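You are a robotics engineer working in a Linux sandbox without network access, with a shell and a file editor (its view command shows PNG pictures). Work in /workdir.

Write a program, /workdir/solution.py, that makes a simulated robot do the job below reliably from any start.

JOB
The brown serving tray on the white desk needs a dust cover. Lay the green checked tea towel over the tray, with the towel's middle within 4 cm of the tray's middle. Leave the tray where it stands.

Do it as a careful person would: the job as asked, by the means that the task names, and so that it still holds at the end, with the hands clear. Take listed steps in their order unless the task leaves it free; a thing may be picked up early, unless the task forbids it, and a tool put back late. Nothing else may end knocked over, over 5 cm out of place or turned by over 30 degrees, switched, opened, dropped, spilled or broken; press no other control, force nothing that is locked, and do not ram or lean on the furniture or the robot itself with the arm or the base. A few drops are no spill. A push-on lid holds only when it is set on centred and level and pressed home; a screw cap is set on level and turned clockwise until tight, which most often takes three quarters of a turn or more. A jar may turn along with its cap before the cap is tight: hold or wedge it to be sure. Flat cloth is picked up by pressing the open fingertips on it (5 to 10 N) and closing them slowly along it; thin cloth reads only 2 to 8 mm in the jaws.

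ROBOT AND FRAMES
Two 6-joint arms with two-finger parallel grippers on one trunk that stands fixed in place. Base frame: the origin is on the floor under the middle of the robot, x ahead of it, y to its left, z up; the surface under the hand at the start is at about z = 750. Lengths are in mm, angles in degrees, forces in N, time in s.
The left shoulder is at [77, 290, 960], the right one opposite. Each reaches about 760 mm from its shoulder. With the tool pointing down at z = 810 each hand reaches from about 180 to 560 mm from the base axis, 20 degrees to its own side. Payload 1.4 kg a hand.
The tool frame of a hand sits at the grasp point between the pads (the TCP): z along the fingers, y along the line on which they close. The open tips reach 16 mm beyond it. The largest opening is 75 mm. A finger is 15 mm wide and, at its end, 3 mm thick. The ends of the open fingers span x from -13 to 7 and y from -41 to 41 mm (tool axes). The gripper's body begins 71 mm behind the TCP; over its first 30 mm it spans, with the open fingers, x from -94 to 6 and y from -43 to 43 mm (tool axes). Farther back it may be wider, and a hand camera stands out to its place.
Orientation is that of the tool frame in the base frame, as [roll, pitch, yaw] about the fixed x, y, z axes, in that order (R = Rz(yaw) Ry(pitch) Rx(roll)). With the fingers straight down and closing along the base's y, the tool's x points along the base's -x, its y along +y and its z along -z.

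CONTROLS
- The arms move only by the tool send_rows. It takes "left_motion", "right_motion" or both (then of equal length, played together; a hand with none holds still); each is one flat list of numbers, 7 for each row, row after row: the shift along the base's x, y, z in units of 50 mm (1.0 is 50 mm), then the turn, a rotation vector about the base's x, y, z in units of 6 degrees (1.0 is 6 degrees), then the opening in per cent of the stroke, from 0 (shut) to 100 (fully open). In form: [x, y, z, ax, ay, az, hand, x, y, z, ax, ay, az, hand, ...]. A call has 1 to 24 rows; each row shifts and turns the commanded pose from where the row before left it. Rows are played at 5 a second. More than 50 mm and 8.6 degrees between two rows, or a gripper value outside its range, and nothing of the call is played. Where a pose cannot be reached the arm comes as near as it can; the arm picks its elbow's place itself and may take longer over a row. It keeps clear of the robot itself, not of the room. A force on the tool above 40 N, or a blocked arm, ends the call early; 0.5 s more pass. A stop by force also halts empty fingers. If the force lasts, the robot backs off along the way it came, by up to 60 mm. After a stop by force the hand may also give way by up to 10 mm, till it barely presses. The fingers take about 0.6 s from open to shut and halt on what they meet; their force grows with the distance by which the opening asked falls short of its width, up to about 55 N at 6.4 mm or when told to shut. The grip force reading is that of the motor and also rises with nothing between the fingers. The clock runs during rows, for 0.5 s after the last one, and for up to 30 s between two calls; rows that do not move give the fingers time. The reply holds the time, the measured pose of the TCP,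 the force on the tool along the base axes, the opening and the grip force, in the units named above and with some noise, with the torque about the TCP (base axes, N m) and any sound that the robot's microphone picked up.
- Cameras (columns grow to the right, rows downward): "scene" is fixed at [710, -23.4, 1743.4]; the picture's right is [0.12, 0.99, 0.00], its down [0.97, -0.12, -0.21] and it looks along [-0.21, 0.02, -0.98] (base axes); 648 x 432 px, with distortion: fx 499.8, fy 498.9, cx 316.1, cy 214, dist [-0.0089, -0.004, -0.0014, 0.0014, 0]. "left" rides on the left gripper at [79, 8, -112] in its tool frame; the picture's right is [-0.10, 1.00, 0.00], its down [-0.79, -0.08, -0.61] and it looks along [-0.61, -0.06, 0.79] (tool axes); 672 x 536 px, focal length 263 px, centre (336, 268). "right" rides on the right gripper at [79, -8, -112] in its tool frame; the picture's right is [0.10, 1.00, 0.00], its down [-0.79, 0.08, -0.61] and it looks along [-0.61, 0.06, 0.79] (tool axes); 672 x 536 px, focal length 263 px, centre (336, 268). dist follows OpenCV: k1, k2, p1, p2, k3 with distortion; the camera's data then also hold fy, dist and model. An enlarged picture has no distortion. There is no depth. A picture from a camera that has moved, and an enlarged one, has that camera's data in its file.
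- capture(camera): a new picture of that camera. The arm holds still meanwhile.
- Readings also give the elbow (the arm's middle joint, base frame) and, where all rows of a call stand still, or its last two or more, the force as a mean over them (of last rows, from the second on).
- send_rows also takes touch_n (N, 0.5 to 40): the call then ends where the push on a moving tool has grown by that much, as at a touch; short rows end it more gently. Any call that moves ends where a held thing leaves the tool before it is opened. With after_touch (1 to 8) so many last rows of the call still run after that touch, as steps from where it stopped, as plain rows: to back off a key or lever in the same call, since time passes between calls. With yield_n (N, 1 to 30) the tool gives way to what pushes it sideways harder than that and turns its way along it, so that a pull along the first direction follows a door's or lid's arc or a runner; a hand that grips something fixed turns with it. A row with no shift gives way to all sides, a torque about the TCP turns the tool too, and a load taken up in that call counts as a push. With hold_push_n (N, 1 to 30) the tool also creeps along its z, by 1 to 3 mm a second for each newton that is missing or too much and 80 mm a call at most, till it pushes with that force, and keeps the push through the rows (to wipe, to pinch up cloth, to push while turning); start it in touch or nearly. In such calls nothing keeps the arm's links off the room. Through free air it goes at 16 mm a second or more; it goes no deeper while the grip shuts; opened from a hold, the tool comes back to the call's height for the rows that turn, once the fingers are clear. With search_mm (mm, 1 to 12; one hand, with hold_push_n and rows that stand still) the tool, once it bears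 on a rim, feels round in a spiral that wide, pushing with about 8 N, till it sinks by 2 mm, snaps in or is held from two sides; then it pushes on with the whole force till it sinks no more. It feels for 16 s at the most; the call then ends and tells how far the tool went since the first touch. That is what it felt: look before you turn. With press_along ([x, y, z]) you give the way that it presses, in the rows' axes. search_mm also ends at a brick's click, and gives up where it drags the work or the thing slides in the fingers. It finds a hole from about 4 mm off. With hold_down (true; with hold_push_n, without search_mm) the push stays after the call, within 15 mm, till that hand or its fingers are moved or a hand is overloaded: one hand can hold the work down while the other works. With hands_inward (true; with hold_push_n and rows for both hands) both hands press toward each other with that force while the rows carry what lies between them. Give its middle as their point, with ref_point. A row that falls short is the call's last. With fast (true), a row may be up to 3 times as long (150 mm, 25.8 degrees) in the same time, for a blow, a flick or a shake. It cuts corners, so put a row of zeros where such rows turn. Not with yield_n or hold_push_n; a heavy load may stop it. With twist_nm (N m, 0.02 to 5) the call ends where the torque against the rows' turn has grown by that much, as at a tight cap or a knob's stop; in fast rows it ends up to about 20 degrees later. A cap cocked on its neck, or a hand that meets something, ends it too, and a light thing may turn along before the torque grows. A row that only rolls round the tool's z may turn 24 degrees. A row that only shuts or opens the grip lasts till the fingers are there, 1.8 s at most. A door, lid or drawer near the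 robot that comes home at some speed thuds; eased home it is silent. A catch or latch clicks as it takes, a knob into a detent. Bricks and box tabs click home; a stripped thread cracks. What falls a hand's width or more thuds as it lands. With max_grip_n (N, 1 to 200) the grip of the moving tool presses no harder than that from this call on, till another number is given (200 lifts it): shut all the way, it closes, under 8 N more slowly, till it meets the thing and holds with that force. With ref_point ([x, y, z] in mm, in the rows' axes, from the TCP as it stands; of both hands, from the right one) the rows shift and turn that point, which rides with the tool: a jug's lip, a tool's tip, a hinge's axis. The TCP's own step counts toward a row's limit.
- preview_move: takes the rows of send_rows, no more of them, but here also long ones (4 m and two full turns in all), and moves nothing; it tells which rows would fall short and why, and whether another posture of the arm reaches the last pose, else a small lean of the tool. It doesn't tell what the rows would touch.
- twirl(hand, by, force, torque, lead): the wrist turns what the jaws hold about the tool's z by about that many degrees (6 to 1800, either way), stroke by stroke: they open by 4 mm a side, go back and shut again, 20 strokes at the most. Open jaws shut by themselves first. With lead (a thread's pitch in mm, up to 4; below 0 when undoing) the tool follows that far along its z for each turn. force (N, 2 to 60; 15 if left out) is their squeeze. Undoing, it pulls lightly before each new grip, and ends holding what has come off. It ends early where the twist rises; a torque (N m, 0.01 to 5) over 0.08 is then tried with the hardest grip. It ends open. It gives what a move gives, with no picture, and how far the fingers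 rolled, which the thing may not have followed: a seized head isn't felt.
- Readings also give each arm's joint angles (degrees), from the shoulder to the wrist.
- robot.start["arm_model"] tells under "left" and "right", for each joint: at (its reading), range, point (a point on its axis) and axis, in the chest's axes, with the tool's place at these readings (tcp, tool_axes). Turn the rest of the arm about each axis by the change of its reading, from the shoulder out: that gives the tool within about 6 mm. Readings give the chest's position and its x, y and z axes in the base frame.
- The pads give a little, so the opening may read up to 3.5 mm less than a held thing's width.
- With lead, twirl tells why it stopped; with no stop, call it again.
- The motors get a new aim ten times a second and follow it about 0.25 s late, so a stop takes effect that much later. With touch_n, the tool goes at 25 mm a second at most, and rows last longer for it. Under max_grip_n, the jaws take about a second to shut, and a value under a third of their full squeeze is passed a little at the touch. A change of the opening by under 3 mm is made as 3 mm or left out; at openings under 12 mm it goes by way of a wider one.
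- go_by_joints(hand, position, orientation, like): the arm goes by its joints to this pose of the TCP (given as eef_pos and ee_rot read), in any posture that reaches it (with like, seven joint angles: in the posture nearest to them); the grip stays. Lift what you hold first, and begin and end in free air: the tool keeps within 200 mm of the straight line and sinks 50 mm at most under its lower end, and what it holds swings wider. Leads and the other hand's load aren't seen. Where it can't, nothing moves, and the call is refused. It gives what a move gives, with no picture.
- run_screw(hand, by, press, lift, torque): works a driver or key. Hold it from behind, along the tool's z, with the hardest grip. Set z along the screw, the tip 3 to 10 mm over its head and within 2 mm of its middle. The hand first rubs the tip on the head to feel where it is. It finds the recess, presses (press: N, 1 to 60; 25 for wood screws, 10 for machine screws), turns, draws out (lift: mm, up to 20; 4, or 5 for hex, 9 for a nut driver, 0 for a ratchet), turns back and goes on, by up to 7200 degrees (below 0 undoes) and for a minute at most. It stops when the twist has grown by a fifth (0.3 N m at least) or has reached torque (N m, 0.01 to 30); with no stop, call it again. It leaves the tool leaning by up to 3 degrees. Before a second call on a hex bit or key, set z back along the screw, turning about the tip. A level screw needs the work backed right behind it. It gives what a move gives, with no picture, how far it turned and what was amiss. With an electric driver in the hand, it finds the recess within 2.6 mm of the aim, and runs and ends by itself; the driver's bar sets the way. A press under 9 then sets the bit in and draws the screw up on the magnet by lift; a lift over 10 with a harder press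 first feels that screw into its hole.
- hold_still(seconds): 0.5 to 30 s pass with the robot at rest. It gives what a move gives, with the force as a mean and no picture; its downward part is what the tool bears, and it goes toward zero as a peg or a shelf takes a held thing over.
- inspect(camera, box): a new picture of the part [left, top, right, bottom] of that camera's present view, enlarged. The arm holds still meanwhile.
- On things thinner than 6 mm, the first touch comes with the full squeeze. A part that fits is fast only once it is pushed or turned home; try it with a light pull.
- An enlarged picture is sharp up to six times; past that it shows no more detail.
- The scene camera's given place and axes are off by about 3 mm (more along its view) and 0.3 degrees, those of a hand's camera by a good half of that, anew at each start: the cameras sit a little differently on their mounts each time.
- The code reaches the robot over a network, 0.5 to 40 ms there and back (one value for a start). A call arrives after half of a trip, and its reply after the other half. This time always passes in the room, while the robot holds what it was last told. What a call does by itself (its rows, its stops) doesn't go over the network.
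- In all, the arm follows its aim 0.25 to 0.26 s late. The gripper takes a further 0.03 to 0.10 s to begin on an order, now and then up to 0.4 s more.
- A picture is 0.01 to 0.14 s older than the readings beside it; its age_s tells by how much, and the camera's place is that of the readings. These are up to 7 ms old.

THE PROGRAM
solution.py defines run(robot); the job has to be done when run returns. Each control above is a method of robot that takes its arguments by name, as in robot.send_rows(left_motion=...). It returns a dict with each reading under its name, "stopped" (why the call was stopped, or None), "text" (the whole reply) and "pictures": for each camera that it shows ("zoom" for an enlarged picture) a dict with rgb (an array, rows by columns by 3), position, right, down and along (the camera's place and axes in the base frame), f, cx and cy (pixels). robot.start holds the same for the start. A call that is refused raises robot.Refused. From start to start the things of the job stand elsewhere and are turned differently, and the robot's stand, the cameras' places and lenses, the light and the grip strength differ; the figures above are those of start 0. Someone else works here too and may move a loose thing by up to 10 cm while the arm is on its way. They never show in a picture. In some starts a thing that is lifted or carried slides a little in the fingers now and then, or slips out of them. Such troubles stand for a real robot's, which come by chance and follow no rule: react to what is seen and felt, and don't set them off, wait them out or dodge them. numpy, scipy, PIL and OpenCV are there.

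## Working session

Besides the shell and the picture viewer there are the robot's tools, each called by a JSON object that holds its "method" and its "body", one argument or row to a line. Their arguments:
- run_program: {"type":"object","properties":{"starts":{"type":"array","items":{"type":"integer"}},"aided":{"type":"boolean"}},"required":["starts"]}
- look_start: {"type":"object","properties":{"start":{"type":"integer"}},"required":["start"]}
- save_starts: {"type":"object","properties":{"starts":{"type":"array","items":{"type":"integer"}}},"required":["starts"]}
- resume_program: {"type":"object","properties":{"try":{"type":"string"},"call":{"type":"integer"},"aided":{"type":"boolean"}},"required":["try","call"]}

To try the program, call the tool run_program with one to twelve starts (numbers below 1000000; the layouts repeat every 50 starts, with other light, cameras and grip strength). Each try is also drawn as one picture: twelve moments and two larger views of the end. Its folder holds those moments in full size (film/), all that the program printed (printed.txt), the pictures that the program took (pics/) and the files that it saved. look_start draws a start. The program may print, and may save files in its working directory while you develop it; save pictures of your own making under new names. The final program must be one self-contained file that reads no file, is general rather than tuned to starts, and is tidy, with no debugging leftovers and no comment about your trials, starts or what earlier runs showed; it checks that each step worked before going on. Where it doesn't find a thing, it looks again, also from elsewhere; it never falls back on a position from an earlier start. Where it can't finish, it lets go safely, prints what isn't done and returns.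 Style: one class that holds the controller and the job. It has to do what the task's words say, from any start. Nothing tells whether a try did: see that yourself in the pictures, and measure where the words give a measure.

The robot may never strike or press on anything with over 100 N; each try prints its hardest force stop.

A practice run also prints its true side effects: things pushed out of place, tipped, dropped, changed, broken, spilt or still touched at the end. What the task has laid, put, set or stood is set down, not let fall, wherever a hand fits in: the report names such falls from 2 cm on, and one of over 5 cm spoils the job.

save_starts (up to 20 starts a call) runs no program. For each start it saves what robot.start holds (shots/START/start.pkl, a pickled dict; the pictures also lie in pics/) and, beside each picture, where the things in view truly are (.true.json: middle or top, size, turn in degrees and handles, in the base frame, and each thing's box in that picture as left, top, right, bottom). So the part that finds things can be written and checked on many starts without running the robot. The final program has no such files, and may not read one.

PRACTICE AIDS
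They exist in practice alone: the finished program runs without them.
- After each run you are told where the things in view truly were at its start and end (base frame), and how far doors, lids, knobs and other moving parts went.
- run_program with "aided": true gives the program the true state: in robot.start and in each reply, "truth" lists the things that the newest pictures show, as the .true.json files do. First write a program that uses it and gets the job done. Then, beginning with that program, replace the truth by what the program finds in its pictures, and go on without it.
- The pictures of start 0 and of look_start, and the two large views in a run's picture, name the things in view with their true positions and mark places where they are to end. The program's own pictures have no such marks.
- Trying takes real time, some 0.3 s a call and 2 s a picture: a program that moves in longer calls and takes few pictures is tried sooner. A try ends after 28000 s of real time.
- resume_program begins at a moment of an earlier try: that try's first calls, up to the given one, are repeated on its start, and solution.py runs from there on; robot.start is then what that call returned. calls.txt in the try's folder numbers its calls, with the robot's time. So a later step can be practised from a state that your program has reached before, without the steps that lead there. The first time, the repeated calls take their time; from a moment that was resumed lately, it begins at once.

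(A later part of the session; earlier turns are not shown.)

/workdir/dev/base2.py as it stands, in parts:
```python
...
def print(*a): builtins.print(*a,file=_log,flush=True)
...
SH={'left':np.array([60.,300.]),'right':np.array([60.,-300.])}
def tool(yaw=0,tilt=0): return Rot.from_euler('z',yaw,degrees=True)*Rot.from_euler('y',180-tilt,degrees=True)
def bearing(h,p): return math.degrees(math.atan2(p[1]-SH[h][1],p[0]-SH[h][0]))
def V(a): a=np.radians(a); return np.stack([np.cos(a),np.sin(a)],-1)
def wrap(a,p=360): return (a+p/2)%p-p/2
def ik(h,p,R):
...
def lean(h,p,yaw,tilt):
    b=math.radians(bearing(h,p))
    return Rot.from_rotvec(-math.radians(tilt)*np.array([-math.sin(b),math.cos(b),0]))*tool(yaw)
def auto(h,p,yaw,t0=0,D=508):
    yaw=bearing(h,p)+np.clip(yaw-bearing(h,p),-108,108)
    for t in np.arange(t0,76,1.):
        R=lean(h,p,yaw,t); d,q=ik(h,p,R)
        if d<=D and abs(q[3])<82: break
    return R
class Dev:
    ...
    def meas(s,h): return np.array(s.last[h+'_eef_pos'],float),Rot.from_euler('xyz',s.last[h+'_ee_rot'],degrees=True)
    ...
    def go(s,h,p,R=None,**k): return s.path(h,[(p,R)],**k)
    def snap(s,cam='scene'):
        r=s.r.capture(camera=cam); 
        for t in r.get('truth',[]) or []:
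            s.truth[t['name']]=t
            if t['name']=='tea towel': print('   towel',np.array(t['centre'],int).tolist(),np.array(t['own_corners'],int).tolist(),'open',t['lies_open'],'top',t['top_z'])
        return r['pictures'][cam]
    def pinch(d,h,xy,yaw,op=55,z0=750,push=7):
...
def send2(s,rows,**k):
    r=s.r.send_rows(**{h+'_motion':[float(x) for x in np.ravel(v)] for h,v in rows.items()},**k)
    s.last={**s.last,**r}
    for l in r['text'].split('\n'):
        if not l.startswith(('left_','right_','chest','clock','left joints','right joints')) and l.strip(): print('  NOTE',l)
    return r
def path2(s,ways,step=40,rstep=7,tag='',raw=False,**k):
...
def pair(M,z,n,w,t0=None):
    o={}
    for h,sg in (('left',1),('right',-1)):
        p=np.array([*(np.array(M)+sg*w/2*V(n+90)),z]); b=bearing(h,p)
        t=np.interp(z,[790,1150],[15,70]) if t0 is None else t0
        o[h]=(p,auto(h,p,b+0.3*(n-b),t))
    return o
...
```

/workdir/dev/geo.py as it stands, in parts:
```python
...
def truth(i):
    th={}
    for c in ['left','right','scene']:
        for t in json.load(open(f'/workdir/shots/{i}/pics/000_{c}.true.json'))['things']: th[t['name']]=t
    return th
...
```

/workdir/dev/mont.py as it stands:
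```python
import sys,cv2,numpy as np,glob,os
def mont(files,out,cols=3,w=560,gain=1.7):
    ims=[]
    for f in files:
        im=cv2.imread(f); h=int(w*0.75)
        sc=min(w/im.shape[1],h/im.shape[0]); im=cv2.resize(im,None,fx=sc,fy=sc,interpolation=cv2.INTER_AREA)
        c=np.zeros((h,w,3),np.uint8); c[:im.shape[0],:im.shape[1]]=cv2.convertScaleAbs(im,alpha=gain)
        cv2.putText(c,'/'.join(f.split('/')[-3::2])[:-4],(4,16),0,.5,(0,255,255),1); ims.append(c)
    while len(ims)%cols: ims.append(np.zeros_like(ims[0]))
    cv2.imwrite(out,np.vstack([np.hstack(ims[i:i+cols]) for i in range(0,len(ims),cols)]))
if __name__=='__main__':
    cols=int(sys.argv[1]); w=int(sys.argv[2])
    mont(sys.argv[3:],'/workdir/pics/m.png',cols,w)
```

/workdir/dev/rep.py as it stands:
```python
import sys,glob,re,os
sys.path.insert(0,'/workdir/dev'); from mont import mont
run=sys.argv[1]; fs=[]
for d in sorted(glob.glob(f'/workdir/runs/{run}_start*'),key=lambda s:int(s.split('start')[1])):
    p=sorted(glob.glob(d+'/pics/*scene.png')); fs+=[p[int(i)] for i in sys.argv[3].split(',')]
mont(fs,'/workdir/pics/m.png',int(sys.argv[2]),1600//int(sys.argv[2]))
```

```bash
cd /workdir; cat > dev/e6.py <<'E'
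def run(robot):
    d=Dev(robot); d.grip={h:0 for h in H}; w=226
    def tw(tag):
        r=robot.capture(camera='scene'); T=[x for x in r['truth'] if x['name']=='tea towel'][0]
        print(tag,np.array(T['centre'],int),np.array(T['own_corners'],int).tolist())
    F={'a':[(340,1220),(488,1220),(630,1220)],
       'b':[(620,1220),(480,1220),(340,1220),(340,1220),(480,1220),(620,1220)]}
    for k,f in F.items():
        path2(d,[pair([f[0][0],0],f[0][1],0,w,75)],tag='lift')
        t=robot.hold_still(seconds=1.5)['clock']; tw('S0')
        path2(d,[pair([x,0],z,0,w,75) for x,z in f[1:]],raw=True,fast=True,tag='fling')
        print('S',k,'took',d.last['clock']-t,'rows',len(f)-1)
        for i in range(10): tw('S'); time.sleep(0.07)
E
cat dev/base2.py dev/e6.py > solution.py
```

```text
(no output)
```

{"method": "resume_program", "body": {
  "try": "runs/009_start32",
  "call": 19,
  "aided": true
}}

```text
start 32: the program ran to its end; ended at 63 s after 28 calls; force stops 0; side effects: towel is still touched; picture: runs/011_start32/film.png
truly, at the start (base frame, mm): tea towel middle [600.0, 171.0, 751.0], its own corners [[387.0, 307.0, 752.0], [400.0, 12.0, 751.0], [816.0, 35.0, 754.0], [798.0, 331.0, 752.0]], 99% lying open; tray top [527.0, -449.0, 754.0], turned -169.0 degrees; serving tray middle [527.0, -449.0, 761.0], turned -169.0 degrees
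truly, at the end (base frame, mm): tea towel middle [631.0, -1.0, 1050.0], its own corners [[613.0, 110.0, 1183.0], [624.0, -107.0, 1177.0], [569.0, -145.0, 868.0], [595.0, 140.0, 857.0]], 15% lying open; tray top [527.0, -449.0, 754.0], turned -169.0 degrees
```

```bash
cd /workdir; grep -e NOTE -e ^S -e '^fling.* l ' runs/011_start32/log.txt | cut -c1-150 | sed 's/\.0\([], ]\)/\1/g' | uniq; cat runs/011_start32/calls.txt | sed -n '22,36p' | tr '\n' ';'
```

```text
S0 [ 374    1 1055] [[348, 120, 1184], [352, -124, 1180], [351, -145, 862], [356, 143, 858]]
fling t=56.5 l pos=[ 624.8  111.4 1212.9] err=[-5.2 -1.6 -7.1] rot=[-0.7  0.7 -0.7] F=[-12.7, 3.2, -9.6] w=1.9 gf=52.1 q=[17.7, 33.3, 0, 37, 35.2,
S a took 1.2999999999999972 rows 2
S [ 694    5 1032] [[624, 117, 1159], [629, -109, 1148], [737, -138, 840], [736, 150, 843]]
S [ 673    8 1031] [[624, 117, 1163], [628, -110, 1150], [699, -136, 835], [684, 157, 839]]
S [ 648    8 1033] [[624, 117, 1165], [628, -110, 1154], [640, -137, 837], [633, 159, 840]]
S [ 631    7 1037] [[624, 117, 1168], [628, -110, 1156], [584, -136, 845], [603, 154, 847]]
S [ 621    8 1042] [[624, 117, 1173], [628, -110, 1159], [546, -130, 857], [567, 158, 859]]
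S [ 620    7 1046] [[624, 117, 1173], [628, -109, 1166], [532, -129, 869], [550, 152, 863]]
S [ 627    3 1047] [[624, 116, 1173], [628, -109, 1170], [546, -139, 870], [563, 142, 858]]
S [ 637    0 1047] [[624, 116, 1173], [628, -109, 1172], [580, -146, 863], [589, 138, 852]]
S [ 650    1 1046] [[624, 117, 1173], [628, -109, 1172], [607, -146, 858], [629, 141, 848]]
S [ 663    1 1046] [[624, 117, 1173], [628, -109, 1172], [644, -149, 856], [659, 140, 847]]
S0 [ 653    0 1047] [[622, 120, 1173], [628, -115, 1171], [622, -149, 856], [635, 141, 847]]
fling t=62.2 l pos=[ 613.2  105.5 1224.1] err=[-6.8 -7.5  4.1] rot=[-0.2 -0.9 -0.2] F=[-10.7, 3.3, -10] w=1.9 gf=52.2 q=[19.1, 29.9, 0, 41.2, 33.0
S b took 1.9000000000000057 rows 5
S [ 730   -1 1060] [[613, 111, 1172], [625, -106, 1164], [791, -132, 872], [778, 111, 864]]
S [ 722    0 1056] [[613, 111, 1173], [625, -106, 1162], [787, -131, 869], [773, 128, 866]]
S [ 698    2 1047] [[613, 111, 1176], [624, -107, 1161], [749, -130, 854], [730, 141, 857]]
S [ 662    5 1042] [[613, 110, 1180], [624, -107, 1162], [686, -133, 843], [651, 151, 851]]
S [ 634    5 1043] [[613, 110, 1180], [624, -107, 1165], [638, -138, 844], [590, 154, 856]]
S [ 612    2 1048] [[613, 109, 1181], [624, -107, 1167], [579, -143, 854], [551, 150, 864]]
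S [ 601   -1 1052] [[613, 109, 1183], [625, -107, 1169], [518, -147, 877], [522, 143, 875]]
S [ 603   -2 1053] [[613, 109, 1183], [625, -106, 1171], [497, -139, 888], [519, 141, 875]]
S [ 613    0 1052] [[613, 110, 1183], [625, -106, 1174], [516, -132, 882], [545, 144, 867]]
S [ 629   -1 1050] [[613, 110, 1183], [624, -107, 1177], [563, -143, 869], [590, 141, 857]]
22 55.2 s capture;23 56.5 s send_rows;24 56.5 s capture;25 56.6 s capture;26 56.7 s capture;27 56.8 s capture;28 56.9 s capture;29 57.0 s capture;30 57.1 s capture;31 57.2 s capture;32 57.3 s capture;33 57.4 s capture;34 58.3 s send_rows;35 60.3 s hold_still;36 60.3 s capture;
```

```bash
cd /workdir
cat > dev/e7.py <<'E'
import os
def far_pose(h,p,yaw,t0,D=512):
    b=bearing(h,p); best=None
    for t in np.arange(t0,106,1.):
        R=lean(h,p,b+np.clip(wrap(yaw-b),-100,100),t); d,q=ik(h,p,R)
        if best is None or d<best[0]: best=(d,R)
        if d<=D and abs(q[3])<82: return R
    return best[1]
def rmax(z): return 20+math.sqrt(753**2-(z-960)**2)
def pair(M,z,n,w,t0=None):
    o={}
    for h,sg in (('left',1),('right',-1)):
        p=np.array(M)+sg*w/2*V(n+90)
        while np.linalg.norm(p-SH[h])>rmax(z): p=p-V(n)
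        p=np.array([*p,z]); b=bearing(h,p)
        t=np.interp(z,[790,1050],[15,60]) if t0 is None else t0
        o[h]=(p,far_pose(h,p,b+0.3*(n-b),t))
    return o
def corners(d): d.snap(); return np.array(d.truth['tea towel']['own_corners'])[:,:2]
def run(robot):
    d=Dev(robot); print(os.getcwd()); ins=28
    d.go('right',[250,-400,1000],tool(-20),tag='park'); c=corners(d); wall=c.mean(0)[0]+300
    T=np.array(d.truth['tray']['top'][:2])
    u=(c[2]-c[1]);u/=np.linalg.norm(u); v=(c[0]-c[1]); v/=np.linalg.norm(v)
    d.pinch('left',c[1]+ins*u+ins*v,55,op=50)
    g=c[2]-ins*u+ins*v
    while np.linalg.norm(g-SH['right'])>600: g=g-u
    hx=310; dist=g[0]-hx; z=min(750+math.sqrt(max(361**2-dist**2,0))*0.88,1060)
    print('fetch to',g,z)
    p=[hx,c[1][1]+ins,z]; d.go('left',p,auto('left',p,30,10),step=25,tag='fetch'); c=corners(d)
    p=[c[2][0]-200,c[2][1]+230,850]; d.go('left',p,auto('left',p,10,0),step=25,tag='aside'); c=corners(d)
    e1=c[1]-c[2]; e1/=np.linalg.norm(e1); e2=c[3]-c[2]; e2/=np.linalg.norm(e2); b=(e1+e2)/np.linalg.norm(e1+e2)
    p=[*(c[2]+40*b),900]; d.go('right',p,auto('right',p,50,20),tag='look'); d.snap('right')
    d.pinch('right',c[2]+40*b,55,op=50); d.snap()
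    w=345; a,b=d.meas('left')[0][:2],d.meas('right')[0][:2]; M=(a+b)/2; n0=math.degrees(math.atan2(*(a-b)[::-1]))-90
    print('span',np.linalg.norm(a-b),n0)
    n=float(np.interp(T[1],[-340,-100],[15,0]))
    path2(d,[pair(M,950,n0,w-15),pair(M+[20,-60],1080,n0/2,w),pair(T-80*V(n),1080,n,w)],tag='lift'); d.snap()
    top=T+130*V(n)
    while top[0]+w/2*abs(V(n)[1])>wall-55: top=top-V(n)
    path2(d,[pair(top,1075,n,w)],step=20,tag='out'); path2(d,[pair(top,1075,n,w)],tag='out'); robot.hold_still(seconds=1.5); d.snap(); d.snap('left'); d.snap('right')
    top=(d.meas('left')[0][:2]+d.meas('right')[0][:2])/2; end=T-120*V(n)
    path2(d,[pair(top,1025,n,w),pair(top-25*V(n),1000,n,w)],step=15,tag='touch'); d.snap()
    path2(d,[pair(top,970,n,w)],step=15,tag='push'); d.snap()
    path2(d,[pair(top+(end-top)*s,970+(800-970)*s,n,w) for s in np.linspace(0,1,9)[1:]],step=15,tag='lay'); d.snap()
    path2(d,[pair(end,780,n,w,0)],step=15,tag='down')
    send2(d,{h:[[0]*6+[x] for x in (20,35,50,60)] for h in H}); d.grip={h:60 for h in H}
    path2(d,[pair(end-20*V(n),900,n,w,10)],tag='up')
    path2(d,[{'left':([230,400,1000],tool(20,20)),'right':([230,-400,1000],tool(-20,20))}],tag='home'); d.snap()
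E
cat dev/base2.py dev/e7.py > solution.py
```

```text
(no output)
```

{"method": "run_program", "body": {
  "starts": [7,23,14,12],
  "aided": true
}}

```text
start 7: the program ran to its end; ended at 53 s after 40 calls; force stops 0; side effects: none; picture: runs/012_start7/film.png
truly, at the start (base frame, mm): tea towel middle [600.0, 171.0, 751.0], its own corners [[387.0, 307.0, 752.0], [400.0, 12.0, 751.0], [816.0, 35.0, 754.0], [798.0, 331.0, 752.0]], 99% lying open; tray top [766.0, -185.0, 754.0], turned -81.0 degrees
truly, at the end (base frame, mm): tea towel middle [595.0, 169.0, 751.0], its own corners [[381.0, 306.0, 752.0], [394.0, 12.0, 751.0], [807.0, 28.0, 754.0], [796.0, 326.0, 752.0]], 99% lying open; tray top [766.0, -185.0, 754.0], turned -81.0 degrees; sponge middle [577.0, -550.0, 766.0]

start 23: the program ran to its end; ended at 61 s after 41 calls; force stops 0; side effects: none; picture: runs/012_start23/film.png
truly, at the start (base frame, mm): tea towel middle [550.0, 271.0, 751.0], its own corners [[337.0, 407.0, 752.0], [350.0, 112.0, 751.0], [766.0, 135.0, 754.0], [748.0, 432.0, 752.0]], 99% lying open; tray top [714.0, -136.0, 754.0], turned 61.0 degrees; serving tray middle [714.0, -136.0, 761.0], turned 61.0 degrees
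truly, at the end (base frame, mm): tea towel middle [552.0, 268.0, 751.0], its own corners [[331.0, 398.0, 752.0], [360.0, 102.0, 751.0], [768.0, 135.0, 754.0], [747.0, 432.0, 752.0]], 100% lying open; tray top [714.0, -136.0, 754.0], turned 61.0 degrees; sponge middle [518.0, -450.0, 766.0]; upper desk drawer middle [481.0, -440.0, 622.0], slid to 0.0 (shut 0.0, open 270.0)
truly, parts that move: upper desk drawer slides from 0 (shut) to 270 (open) mm: 0 at the start, 0 to 0 on the way, 0 at the end

start 14: the program ran to its end; ended at 60 s after 41 calls; force stops 0; side effects: none; picture: runs/012_start14/film.png
truly, at the start (base frame, mm): tea towel middle [600.0, 221.0, 751.0], its own corners [[387.0, 357.0, 752.0], [400.0, 62.0, 751.0], [816.0, 85.0, 754.0], [798.0, 381.0, 752.0]], 99% lying open; tray top [630.0, -271.0, 754.0], turned 99.0 degrees; serving tray middle [630.0, -271.0, 761.0], turned 99.0 degrees; sponge middle [500.0, -543.0, 766.0]
truly, at the end (base frame, mm): tea towel middle [600.0, 218.0, 751.0], its own corners [[381.0, 350.0, 752.0], [406.0, 55.0, 751.0], [814.0, 83.0, 754.0], [797.0, 380.0, 752.0]], 99% lying open; tray top [630.0, -271.0, 754.0], turned 99.0 degrees; sponge middle [500.0, -543.0, 766.0]

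start 12: the program ran to its end; ended at 61 s after 41 calls; force stops 0; side effects: none; picture: runs/012_start12/film.png
truly, at the start (base frame, mm): tea towel middle [600.0, 271.0, 751.0], its own corners [[387.0, 407.0, 752.0], [400.0, 112.0, 751.0], [816.0, 135.0, 754.0], [798.0, 431.0, 752.0]], 99% lying open; tray top [673.0, -188.0, 754.0], turned -135.0 degrees; serving tray middle [673.0, -188.0, 761.0], turned -135.0 degrees
truly, at the end (base frame, mm): tea towel middle [602.0, 269.0, 751.0], its own corners [[382.0, 400.0, 752.0], [409.0, 104.0, 751.0], [817.0, 135.0, 754.0], [798.0, 432.0, 752.0]], 99% lying open; tray top [673.0, -188.0, 754.0], turned -135.0 degrees; sponge middle [606.0, -450.0, 766.0]
```

```bash
cd /workdir; ls runs | tail -8; cat runs/012_start7/log.txt; echo ------; cat dev/e7.py
```

```text
010_start32
011_start32
012_start12
012_start14
012_start23
012_start7
x008_19
x008_27
/workdir/runs/012_start7
park t=2.1 r pos=[ 248.  -395.9  999.7] err=[-2.   4.1 -0.3] rot=[-0.3  0.  -0.2] F=[-1.8, 1.9, -2.2] w=75.0 gf=0.1 q=[-25.7, -3.8, 0.0, 103.8, 79.9, 90.3, -5.5]
   towel [600, 171, 751] [[387, 307, 752], [400, 12, 751], [816, 35, 754], [798, 331, 752]] open 0.99 top 762.0
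pinch tilt 0.0 432.9531536616017 [-29.6  52.   79.7  48.3   0.  -84.6]
above t=4.3 l pos=[422.3  42.6 819.2] err=[-4.4  1.1  3.2] rot=[-0.  -0.2 -0.2] F=[-5.5, 3.8, -0.5] w=38.1 gf=0.0 q=[29.7, 45.5, 0.0, 78.1, 56.2, 90.1, 84.5]
near t=5.6 l pos=[430.8  39.3 772.6] err=[ 4.1 -2.2  1.6] rot=[-0.1 -0.3  0.3] F=[-0.2, 0.3, 1.6] w=38.1 gf=0.1 q=[29.6, 51.8, 0.0, 78.0, 49.9, 90.1, 84.8]
near t=6.3 l pos=[431.2  39.7 771.6] err=[ 4.5 -1.8  3.6] rot=[-0.5 -0.2 -0.2] F=[1.5, -2.3, 3.0] w=38.1 gf=0.0 q=[29.4, 51.8, 0.0, 78.2, 49.6, 89.7, 84.1]
pinch t=10.9 l pos=[435.7  34.4 769.4] err=[ 9.  -7.1  3.4] rot=[-3.3 -2.8 -0.3] F=[3.5, -2.1, 10.3] w=0.0 gf=47.0 q=[29.2, 50.4, 0.0, 81.7, 43.8, 88.5, 84.1]
lift t=12.0 l pos=[431.3  38.3 783.7] err=[-18.1  13.5 -27.5] rot=[2.8 3.4 0. ] F=[-3.9, 2.4, -0.3] w=0.0 gf=46.0 q=[29.4, 51.4, 0.0, 76.0, 52.8, 89.2, 84.2]
sync t=12.7 l pos=[432.5  38.6 801.2] err=[-3.2  4.2 -8.2] rot=[ 1.   1.1 -0.2] F=[1.1, 0.5, -2.9] w=0.0 gf=46.2 q=[29.7, 51.1, 0.0, 72.1, 58.2, 90.4, 84.5]
fetch to [548.2  48.2] 988.7281730967064
fetch t=15.0 l pos=[316.3  37.  992.5] err=[ 6.3 -3.   3.8] rot=[-0.6 -0.9  1. ] F=[1.3, -1.1, -0.8] w=0.0 gf=45.8 q=[38.8, 13.6, 0.0, 87.0, 68.5, 89.0, 69.8]
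   towel [595, 169, 751] [[381, 306, 752], [394, 12, 751], [807, 28, 754], [796, 326, 752]] open 0.99 top 758.0
aside t=18.9 l pos=[610.2 256.6 862.4] err=[ 3.2 -1.4 12.4] rot=[ 0.1 -1.6 -0.4] F=[-8.0, -0.3, -1.1] w=0.0 gf=45.9 q=[3.4, 63.5, 0.0, 34.6, 61.2, 89.7, 13.0]
   towel [595, 169, 751] [[381, 306, 752], [394, 12, 751], [807, 28, 754], [796, 326, 752]] open 0.99 top 758.0
  NOTE right hand out of reach, approached as far as the arm can: row 17 (row 17: the arm is stretched; short by 25.0 mm and 3.0 degrees)
look t=22.8 r pos=[730.6   9.1 917.8] err=[-47.1 -46.1  17.8] rot=[ 1.4  6.6 -5.8] F=[-5.3, -3.0, 0.4] w=75.0 gf=0.1 q=[26.8, 77.6, 0.0, 20.7, 12.2, 94.6, -17.7]
   towel [595, 169, 751] [[381, 306, 752], [394, 12, 751], [807, 28, 754], [796, 326, 752]] open 0.99 top 758.0
pinch tilt 37.0 684.7691565565486 [ 23.9  87.9  13.8  45.5  18.1 -25.7]
  NOTE right hand out of reach, approached as far as the arm can: row 1 (row 1: the arm is stretched; short by 32.0 mm and 3.0 degrees)
above t=24.1 r pos=[732.8  12.5 909.2] err=[-39.3 -34.8  96.4] rot=[ 5.7  8.  -6.4] F=[-1.3, -1.0, 0.6] w=38.1 gf=0.1 q=[27.0, 81.3, 0.0, 15.6, 13.2, 94.5, -18.5]
  NOTE right hand out of reach, approached as far as the arm can: row 1 (row 1: the arm is stretched; short by 14.0 mm and 4.0 degrees)
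near t=24.8 r pos=[733.2  12.7 908.8] err=[-38.9 -34.6 141. ] rot=[  7.6 -36.  -19.5] F=[-1.0, -0.6, 1.6] w=38.1 gf=0.1 q=[27.0, 81.6, 0.0, 15.3, 13.0, 94.5, -18.5]
  NOTE right hand out of reach, approached as far as the arm can: row 1 (row 1: the arm is stretched; short by 24.0 mm and 7.0 degrees)
near t=25.5 r pos=[732.9  13.5 908.1] err=[-39.2 -33.8 143.3] rot=[  7.6 -36.  -18.9] F=[-0.5, -0.1, -0.4] w=38.1 gf=0.0 q=[27.0, 81.9, 0.0, 14.6, 13.5, 94.1, -18.9]
  NOTE right hand out of reach, approached as far as the arm can: row 3 (row 3: joint 3 at its end (1 is at the shoulder); short by 0.0 mm and 0.0 degrees)
pinch t=26.6 r pos=[727.4  11.1 877.7] err=[-44.7 -36.2 114.9] rot=[  6.1 -34.  -18.7] F=[7.8, 3.0, -1.7] w=38.1 gf=0.0 q=[27.0, 78.8, 0.0, 25.7, 7.9, 94.1, -18.9]
  NOTE right hand out of reach, approached as far as the arm can: row 2 (row 2: the arm is stretched; short by 15.0 mm and 0.0 degrees)
lift t=27.6 r pos=[731.9  13.  905. ] err=[-10.5  -5.4 -14.5] rot=[ 0.9 -1.8 -0.1] F=[-3.5, -1.4, 2.2] w=0.0 gf=46.4 q=[27.0, 81.4, 0.0, 16.0, 13.1, 94.1, -18.9]
sync t=28.5 r pos=[724.9   8.3 901.1] err=[ -2.5  -2.8 -16.6] rot=[-0.8  1.9 -0.4] F=[15.1, 7.8, -2.0] w=0.0 gf=45.9 q=[27.1, 72.2, 0.0, 35.7, 3.1, 92.3, -29.0]
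   towel [595, 169, 751] [[381, 306, 752], [394, 12, 751], [807, 28, 754], [796, 326, 752]] open 0.99 top 758.0
span 275.73559799198944 25.245362357691704
lift t=32.2 l pos=[ 672.   -15.9 1091.1] err=[ 1.6  4.7 11.1] rot=[-0.5 -1.2  0.2] F=[1.8, -1.4, 1.0] w=0.0 gf=45.9 q=[26.5, 54.6, 0.0, 28.5, 23.7, 89.0, 9.5]
lift t=32.2 r pos=[ 700.6 -358.3 1109.2] err=[-1.7  5.9 29.2] rot=[-0.3 -3.3 -0. ] F=[-2.0, 0.5, 0.4] w=0.0 gf=46.2 q=[-4.8, 49.4, 0.0, 26.6, 38.8, 90.8, -2.9]
   towel [595, 169, 751] [[381, 306, 752], [394, 12, 751], [807, 28, 754], [796, 326, 752]] open 0.99 top 758.0
out t=34.3 l pos=[ 750.5  -19.7 1058.7] err=[ -6.5  -7.1 -16.3] rot=[ 0.9  2.2 -0.6] F=[-6.0, 2.1, -0.4] w=0.0 gf=45.4 q=[24.2, 67.8, 0.0, 35.7, -23.1, 89.4, 9.0]
out t=34.3 r pos=[ 822.2 -359.3 1063. ] err=[  0.4  -6.2 -12. ] rot=[-0.1  2.8 -0.6] F=[-7.4, 0.4, 1.5] w=0.0 gf=45.7 q=[-4.2, 70.9, 0.0, 27.0, -16.2, 90.4, -3.2]
out t=35.0 l pos=[ 757.   -12.3 1091.4] err=[ 0.   0.3 16.4] rot=[-0.9 -2.2 -0.1] F=[-12.8, 5.3, -0.1] w=0.0 gf=46.1 q=[23.4, 70.8, 0.0, 26.9, -22.1, 89.2, 9.0]
out t=35.0 r pos=[ 823.  -353.6 1074.3] err=[ 1.2 -0.5 -0.7] rot=[-0.3 -0.9 -0.1] F=[-7.6, 0.0, -1.0] w=0.0 gf=46.2 q=[-3.8, 70.8, 0.0, 28.3, -21.0, 90.2, -3.1]
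   towel [595, 169, 751] [[381, 306, 752], [394, 12, 751], [807, 28, 754], [796, 326, 752]] open 0.99 top 758.0
   towel [595, 169, 751] [[381, 306, 752], [394, 12, 751], [807, 28, 754], [796, 326, 752]] open 0.99 top 758.0
   towel [595, 169, 751] [[381, 306, 752], [394, 12, 751], [807, 28, 754], [796, 326, 752]] open 0.99 top 758.0
touch t=39.5 l pos=[750.6 -10.5 966.6] err=[  1.5   3.  -33.4] rot=[1.4 3.3 0.2] F=[-11.4, 5.3, -3.5] w=0.0 gf=46.3 q=[23.5, 74.0, 0.0, 27.3, -3.0, 89.3, 8.9]
touch t=39.5 r pos=[ 780.7 -353.   988.7] err=[ -0.4   4.  -11.3] rot=[0.4 1.  0.6] F=[-12.4, 1.3, -2.2] w=0.0 gf=46.2 q=[-4.1, 65.3, 0.0, 29.9, 13.5, 89.8, -2.7]
   towel [595, 169, 751] [[381, 306, 752], [394, 12, 751], [807, 28, 754], [796, 326, 752]] open 0.99 top 758.0
push t=40.7 l pos=[767.5 -12.9 983.5] err=[ 0.4 -1.1 13.5] rot=[-0.5 -1.   0.2] F=[-17.1, 7.3, -0.7] w=0.0 gf=46.1 q=[23.3, 78.2, 0.0, 27.5, -21.0, 89.6, 8.8]
push t=40.7 r pos=[ 807.  -353.8  986.7] err=[ 1.   0.9 16.7] rot=[ 0.  -0.9  0. ] F=[-1.9, 0.1, 0.6] w=0.0 gf=45.8 q=[-3.9, 70.3, 0.0, 28.4, 1.2, 90.3, -2.7]
   towel [595, 169, 751] [[381, 306, 752], [394, 12, 751], [807, 28, 754], [796, 326, 752]] open 0.99 top 758.0
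lay t=45.0 l pos=[636.6 -23.3 815. ] err=[ 6.1  1.1 15. ] rot=[-0.9 -1.5 -0.2] F=[2.4, -1.3, 1.7] w=0.0 gf=45.6 q=[28.4, 75.3, 0.0, 30.2, 31.0, 89.1, 9.5]
lay t=45.0 r pos=[ 660.6 -365.7  791.3] err=[-1.9  2.2 -8.7] rot=[-0.1 -0.   0. ] F=[-13.2, 1.4, 0.9] w=0.0 gf=45.8 q=[-5.9, 72.2, 0.0, 35.8, 42.2, 90.2, -3.2]
   towel [595, 169, 751] [[381, 306, 752], [394, 12, 751], [807, 28, 754], [796, 326, 752]] open 0.99 top 758.0
down t=46.2 l pos=[628.7 -25.  780.6] err=[-1.8 -0.6  0.6] rot=[0.1 0.3 0. ] F=[0.6, 0.1, 1.6] w=0.0 gf=46.1 q=[28.9, 77.1, 0.0, 33.5, 27.7, 89.5, 10.1]
down t=46.2 r pos=[ 665.9 -368.1  788.3] err=[ 3.4 -0.2  8.3] rot=[-0.2 -0.7 -0.1] F=[-11.4, 1.3, 1.2] w=0.0 gf=46.0 q=[-6.1, 76.4, 0.0, 28.2, 45.8, 90.2, -3.2]
up t=49.2 l pos=[609.3 -19.8 885.9] err=[ -1.3   6.4 -14.1] rot=[0.8 0.5 0.6] F=[9.2, -5.0, 0.1] w=45.1 gf=0.0 q=[29.5, 62.4, 0.0, 38.9, 36.5, 89.9, 10.1]
up t=49.2 r pos=[ 640.4 -370.2  887.7] err=[ -2.2  -0.5 -12.3] rot=[ 0.1  1.  -0.2] F=[8.5, 0.4, -0.4] w=45.1 gf=0.1 q=[-6.6, 61.7, 0.0, 34.6, 53.7, 90.2, -3.3]
home t=52.8 l pos=[229.8 403.2 994.6] err=[-0.2  3.2 -5.4] rot=[ 0.2  1.  -0.2] F=[2.7, -0.7, -1.0] w=45.1 gf=0.0 q=[-31.6, -24.2, 0.0, 119.8, 65.4, 86.7, -11.3]
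home t=52.8 r pos=[ 233.1 -403.3 1010.6] err=[ 3.1 -3.3 10.6] rot=[-0.6 -1.   0. ] F=[3.2, 1.2, 1.9] w=45.1 gf=0.1 q=[-31.8, -24.8, 0.0, 116.8, 67.2, 85.9, -11.1]
   towel [595, 169, 751] [[381, 306, 752], [394, 12, 751], [807, 28, 754], [796, 326, 752]] open 0.99 top 758.0
------
import os
def far_pose(h,p,yaw,t0,D=512):
    b=bearing(h,p); best=None
    for t in np.arange(t0,106,1.):
        R=lean(h,p,b+np.clip(wrap(yaw-b),-100,100),t); d,q=ik(h,p,R)
        if best is None or d<best[0]: best=(d,R)
        if d<=D and abs(q[3])<82: return R
    return best[1]
def rmax(z): return 20+math.sqrt(753**2-(z-960)**2)
def pair(M,z,n,w,t0=None):
    o={}
    for h,sg in (('left',1),('right',-1)):
        p=np.array(M)+sg*w/2*V(n+90)
        while np.linalg.norm(p-SH[h])>rmax(z): p=p-V(n)
        p=np.array([*p,z]); b=bearing(h,p)
        t=np.interp(z,[790,1050],[15,60]) if t0 is None else t0
        o[h]=(p,far_pose(h,p,b+0.3*(n-b),t))
    return o
def corners(d): d.snap(); return np.array(d.truth['tea towel']['own_corners'])[:,:2]
def run(robot):
    d=Dev(robot); print(os.getcwd()); ins=28
    d.go('right',[250,-400,1000],tool(-20),tag='park'); c=corners(d); wall=c.mean(0)[0]+300
    T=np.array(d.truth['tray']['top'][:2])
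    u=(c[2]-c[1]);u/=np.linalg.norm(u); v=(c[0]-c[1]); v/=np.linalg.norm(v)
    d.pinch('left',c[1]+ins*u+ins*v,55,op=50)
    g=c[2]-ins*u+ins*v
    while np.linalg.norm(g-SH['right'])>600: g=g-u
    hx=310; dist=g[0]-hx; z=min(750+math.sqrt(max(361**2-dist**2,0))*0.88,1060)
    print('fetch to',g,z)
    p=[hx,c[1][1]+ins,z]; d.go('left',p,auto('left',p,30,10),step=25,tag='fetch'); c=corners(d)
    p=[c[2][0]-200,c[2][1]+230,850]; d.go('left',p,auto('left',p,10,0),step=25,tag='aside'); c=corners(d)
    e1=c[1]-c[2]; e1/=np.linalg.norm(e1); e2=c[3]-c[2]; e2/=np.linalg.norm(e2); b=(e1+e2)/np.linalg.norm(e1+e2)
    p=[*(c[2]+40*b),900]; d.go('right',p,auto('right',p,50,20),tag='look'); d.snap('right')
    d.pinch('right',c[2]+40*b,55,op=50); d.snap()
    w=345; a,b=d.meas('left')[0][:2],d.meas('right')[0][:2]; M=(a+b)/2; n0=math.degrees(math.atan2(*(a-b)[::-1]))-90
    print('span',np.linalg.norm(a-b),n0)
    n=float(np.interp(T[1],[-340,-100],[15,0]))
    path2(d,[pair(M,950,n0,w-15),pair(M+[20,-60],1080,n0/2,w),pair(T-80*V(n),1080,n,w)],tag='lift'); d.snap()
    top=T+130*V(n)
    while top[0]+w/2*abs(V(n)[1])>wall-55: top=top-V(n)
    path2(d,[pair(top,1075,n,w)],step=20,tag='out'); path2(d,[pair(top,1075,n,w)],tag='out'); robot.hold_still(seconds=1.5); d.snap(); d.snap('left'); d.snap('right')
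    top=(d.meas('left')[0][:2]+d.meas('right')[0][:2])/2; end=T-120*V(n)
    path2(d,[pair(top,1025,n,w),pair(top-25*V(n),1000,n,w)],step=15,tag='touch'); d.snap()
    path2(d,[pair(top,970,n,w)],step=15,tag='push'); d.snap()
    path2(d,[pair(top+(end-top)*s,970+(800-970)*s,n,w) for s in np.linspace(0,1,9)[1:]],step=15,tag='lay'); d.snap()
    path2(d,[pair(end,780,n,w,0)],step=15,tag='down')
    send2(d,{h:[[0]*6+[x] for x in (20,35,50,60)] for h in H}); d.grip={h:60 for h in H}
    path2(d,[pair(end-20*V(n),900,n,w,10)],tag='up')
    path2(d,[{'left':([230,400,1000],tool(20,20)),'right':([230,-400,1000],tool(-20,20))}],tag='home'); d.snap()
```

```bash
cd /workdir; cat dev/base2.py; echo; cat dev/geo.py
```

```text
import numpy as np, cv2, time, math, builtins
from scipy.spatial.transform import Rotation as Rot
from scipy.optimize import least_squares
_log=open('log.txt','w')
def print(*a): builtins.print(*a,file=_log,flush=True)
np.set_printoptions(suppress=True,precision=1,linewidth=200)
H=('left','right')
SH={'left':np.array([60.,300.]),'right':np.array([60.,-300.])}
def tool(yaw=0,tilt=0): return Rot.from_euler('z',yaw,degrees=True)*Rot.from_euler('y',180-tilt,degrees=True)
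def bearing(h,p): return math.degrees(math.atan2(p[1]-SH[h][1],p[0]-SH[h][0]))
def V(a): a=np.radians(a); return np.stack([np.cos(a),np.sin(a)],-1)
def wrap(a,p=360): return (a+p/2)%p-p/2
def ik(h,p,R):
    M=R.as_matrix(); X,Y,Z=M.T
    W=np.asarray(p,float)-44*X-166.3*Z
    d=W[:2]-SH[h]; b=math.atan2(d[1],d[0]); er=np.array([math.cos(b),math.sin(b),0]); et=np.array([-er[1],er[0],0])
    pit=math.atan2(Z@er,Z[2])%(2*math.pi); wy=math.asin(np.clip(Z@et,-1,1))
    r=np.hypot(*d)-20-74*math.sin(pit); z=W[2]-960-74*math.cos(pit); D=math.hypot(r,z)
    c=np.clip((D*D-264**2-252**2)/(2*264*252),-1,1); e=math.acos(c)
    q2=math.atan2(r,z)-math.atan2(252*math.sin(e),264+252*math.cos(e))
    q4=math.degrees(e)+13.75; q5=math.degrees(pit-q2)-q4
    x0=np.cross(et,math.sin(pit)*er+math.cos(pit)*np.array([0,0,1.])); y0=np.cross(Z,x0)
    roll=math.degrees(math.atan2(X@y0,X@x0))
    return D,np.array([math.degrees(b),math.degrees(q2),q4,q5,math.degrees(wy),roll])
def lean(h,p,yaw,tilt):
    b=math.radians(bearing(h,p))
    return Rot.from_rotvec(-math.radians(tilt)*np.array([-math.sin(b),math.cos(b),0]))*tool(yaw)
def auto(h,p,yaw,t0=0,D=508):
    yaw=bearing(h,p)+np.clip(yaw-bearing(h,p),-108,108)
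    for t in np.arange(t0,76,1.):
        R=lean(h,p,yaw,t); d,q=ik(h,p,R)
        if d<=D and abs(q[3])<82: break
    return R
class Dev:
    def __init__(s,robot):
        s.r=robot; s.last=robot.start; s.grip={h:100 for h in H}
        s.truth={t['name']:t for t in robot.start.get('truth',[]) }
    def meas(s,h): return np.array(s.last[h+'_eef_pos'],float),Rot.from_euler('xyz',s.last[h+'_ee_rot'],degrees=True)
    def show(s,tag,h,goal=None):
        L=s.last; p,R=s.meas(h)
        e='' if goal is None else f"err={p-goal[0]} rot={np.degrees((R*goal[1].inv()).as_rotvec())}"
        print(f"{tag} t={L['clock']} {h[0]} pos={p} {e} F={L[h+'_wrist_force']} w={L[h+'_width']} gf={L[h+'_finger_force']} q={L[h+'_joint angles']}")
    def send(s,h,rows,**k):
        r=s.r.send_rows(**{h+'_motion':[float(x) for x in np.ravel(rows)]},**k)
        s.last={**s.last,**r}
        for l in r['text'].split('\n'):
            if not l.startswith(('left_','right_','chest','clock','left joints','right joints')) and l.strip(): print('  NOTE',l)
        return r
    def path(s,h,ways,step=40,rstep=7,tag='',**k):
        rows=[]; p0,R0=s.meas(h)
        for p,R in ways:
            p=np.array(p,float); R=R or R0; w=np.degrees((R*R0.inv()).as_rotvec())
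            n=max(1,math.ceil(np.linalg.norm(p-p0)/step),math.ceil(np.linalg.norm(w)/rstep))
            rows+=[[*((p-p0)/n/50),*(w/n/6),s.grip[h]]]*n; p0,R0=p,R
        for i in range(0,len(rows),24):
            r=s.send(h,rows[i:i+24],**k)
            if r['stopped']: break
        s.show(tag,h,(p0,R0)); return r
    def go(s,h,p,R=None,**k): return s.path(h,[(p,R)],**k)
    def snap(s,cam='scene'):
        r=s.r.capture(camera=cam); 
        for t in r.get('truth',[]) or []:
            s.truth[t['name']]=t
            if t['name']=='tea towel': print('   towel',np.array(t['centre'],int).tolist(),np.array(t['own_corners'],int).tolist(),'open',t['lies_open'],'top',t['top_z'])
        return r['pictures'][cam]
    def pinch(d,h,xy,yaw,op=55,z0=750,push=7):
        for t in np.arange(0,38,1.):
            R=tool(yaw,t); D,q=ik(h,[*xy,z0+14],R)
            if D<=500: break
        print('pinch tilt',t,D,q); Z=R.as_matrix()[:,2]; P=np.array([*xy,z0])-16*Z
        d.grip[h]=op
        d.go(h,P+[0,0,50],auto(h,P+[0,0,50],yaw,t),tag='above'); d.go(h,P+[0,0,5],R,step=15,tag='near'); d.go(h,P+[0,0,2],R,tag='near')
        er=V(bearing(h,P)); way=np.array([*(-0.4*er),-1]); way/=np.linalg.norm(way)
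        d.send(h,[[0]*6+[op]]*3+[[0]*6+[w] for w in np.linspace(op-5,18,8)]+[[0]*7]*2,hold_push_n=push,press_along=way.tolist()); d.show('pinch',h,(P,R))
        d.grip[h]=0; P=d.meas(h)[0]
        d.go(h,P-45*way,step=15,tag='lift'); d.go(h,P+[0,0,40],auto(h,P+[0,0,40],yaw,t),tag='sync')

def send2(s,rows,**k):
    r=s.r.send_rows(**{h+'_motion':[float(x) for x in np.ravel(v)] for h,v in rows.items()},**k)
    s.last={**s.last,**r}
    for l in r['text'].split('\n'):
        if not l.startswith(('left_','right_','chest','clock','left joints','right joints')) and l.strip(): print('  NOTE',l)
    return r
def path2(s,ways,step=40,rstep=7,tag='',raw=False,**k):
    rows={h:[] for h in H}; cur={h:s.meas(h) for h in H}
    for w in ways:
        dl={h:(np.array(w[h][0],float)-cur[h][0],np.degrees((w[h][1]*cur[h][1].inv()).as_rotvec())) for h in H}
        n=1 if raw else max(1,*[max(math.ceil(np.linalg.norm(a)/step),math.ceil(np.linalg.norm(b)/rstep)) for a,b in dl.values()])
        for h in H: rows[h]+=[[*(dl[h][0]/n/50),*(dl[h][1]/n/6),s.grip[h]]]*n; cur[h]=(np.array(w[h][0],float),w[h][1])
    for i in range(0,len(rows['left']),24):
        r=send2(s,{h:rows[h][i:i+24] for h in H},**k)
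        if r['stopped']: break
    for h in H: s.show(tag,h,cur[h])
def pair(M,z,n,w,t0=None):
    o={}
    for h,sg in (('left',1),('right',-1)):
        p=np.array([*(np.array(M)+sg*w/2*V(n+90)),z]); b=bearing(h,p)
        t=np.interp(z,[790,1150],[15,70]) if t0 is None else t0
        o[h]=(p,auto(h,p,b+0.3*(n-b),t))
    return o
def pick2(d,op=45,ins=28):
    d.go('left',[230,400,1000],tool(20),tag='park'); d.snap()
    c=np.array(d.truth['tea towel']['own_corners'])[:,:2]
    u=(c[2]-c[1]);u/=np.linalg.norm(u); v=(c[0]-c[1]); v/=np.linalg.norm(v)
    d.pinch('right',c[1]+ins*u+ins*v,30,op=op); p,R=d.meas('right'); d.go('right',[*p[:2],785],R)
    d.snap(); c=np.array(d.truth['tea towel']['own_corners'])[:,:2]
    d.pinch('left',c[0]+ins*u-ins*v,-15,op=op); d.snap()
    a,b=d.meas('left')[0][:2],d.meas('right')[0][:2]
    return (a+b)/2,np.linalg.norm(a-b)

import numpy as np, cv2, pickle, json
def load(i): return pickle.load(open(f'/workdir/shots/{i}/start.pkl','rb'))
def truth(i):
    th={}
    for c in ['left','right','scene']:
        for t in json.load(open(f'/workdir/shots/{i}/pics/000_{c}.true.json'))['things']: th[t['name']]=t
    return th
def project(p,P):
    P=np.asarray(P,float); d=P-np.asarray(p['position'])
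    z=d@np.asarray(p['along']); x=d@np.asarray(p['right'])/z; y=d@np.asarray(p['down'])/z
    if p.get('dist') is not None:
        k1,k2,p1,p2,k3=p['dist']; r=x*x+y*y; g=1+k1*r+k2*r*r+k3*r**3
        x,y=x*g+2*p1*x*y+p2*(r+2*x*x), y*g+p1*(r+2*y*y)+2*p2*x*y
    return np.stack([p['cx']+p['f']*x,p['cy']+p.get('fy',p['f'])*y],-1)
def ortho(p,z=751,x0=150,x1=1050,y0=-800,y1=600,s=2):
    X,Y=np.meshgrid(np.arange(x1,x0,-s),np.arange(y1,y0,-s),indexing='ij')
    uv=project(p,np.stack([X,Y,np.full_like(X,z)],-1)).astype(np.float32)
    return cv2.remap(p['rgb'],uv[...,0],uv[...,1],cv2.INTER_LINEAR)
```

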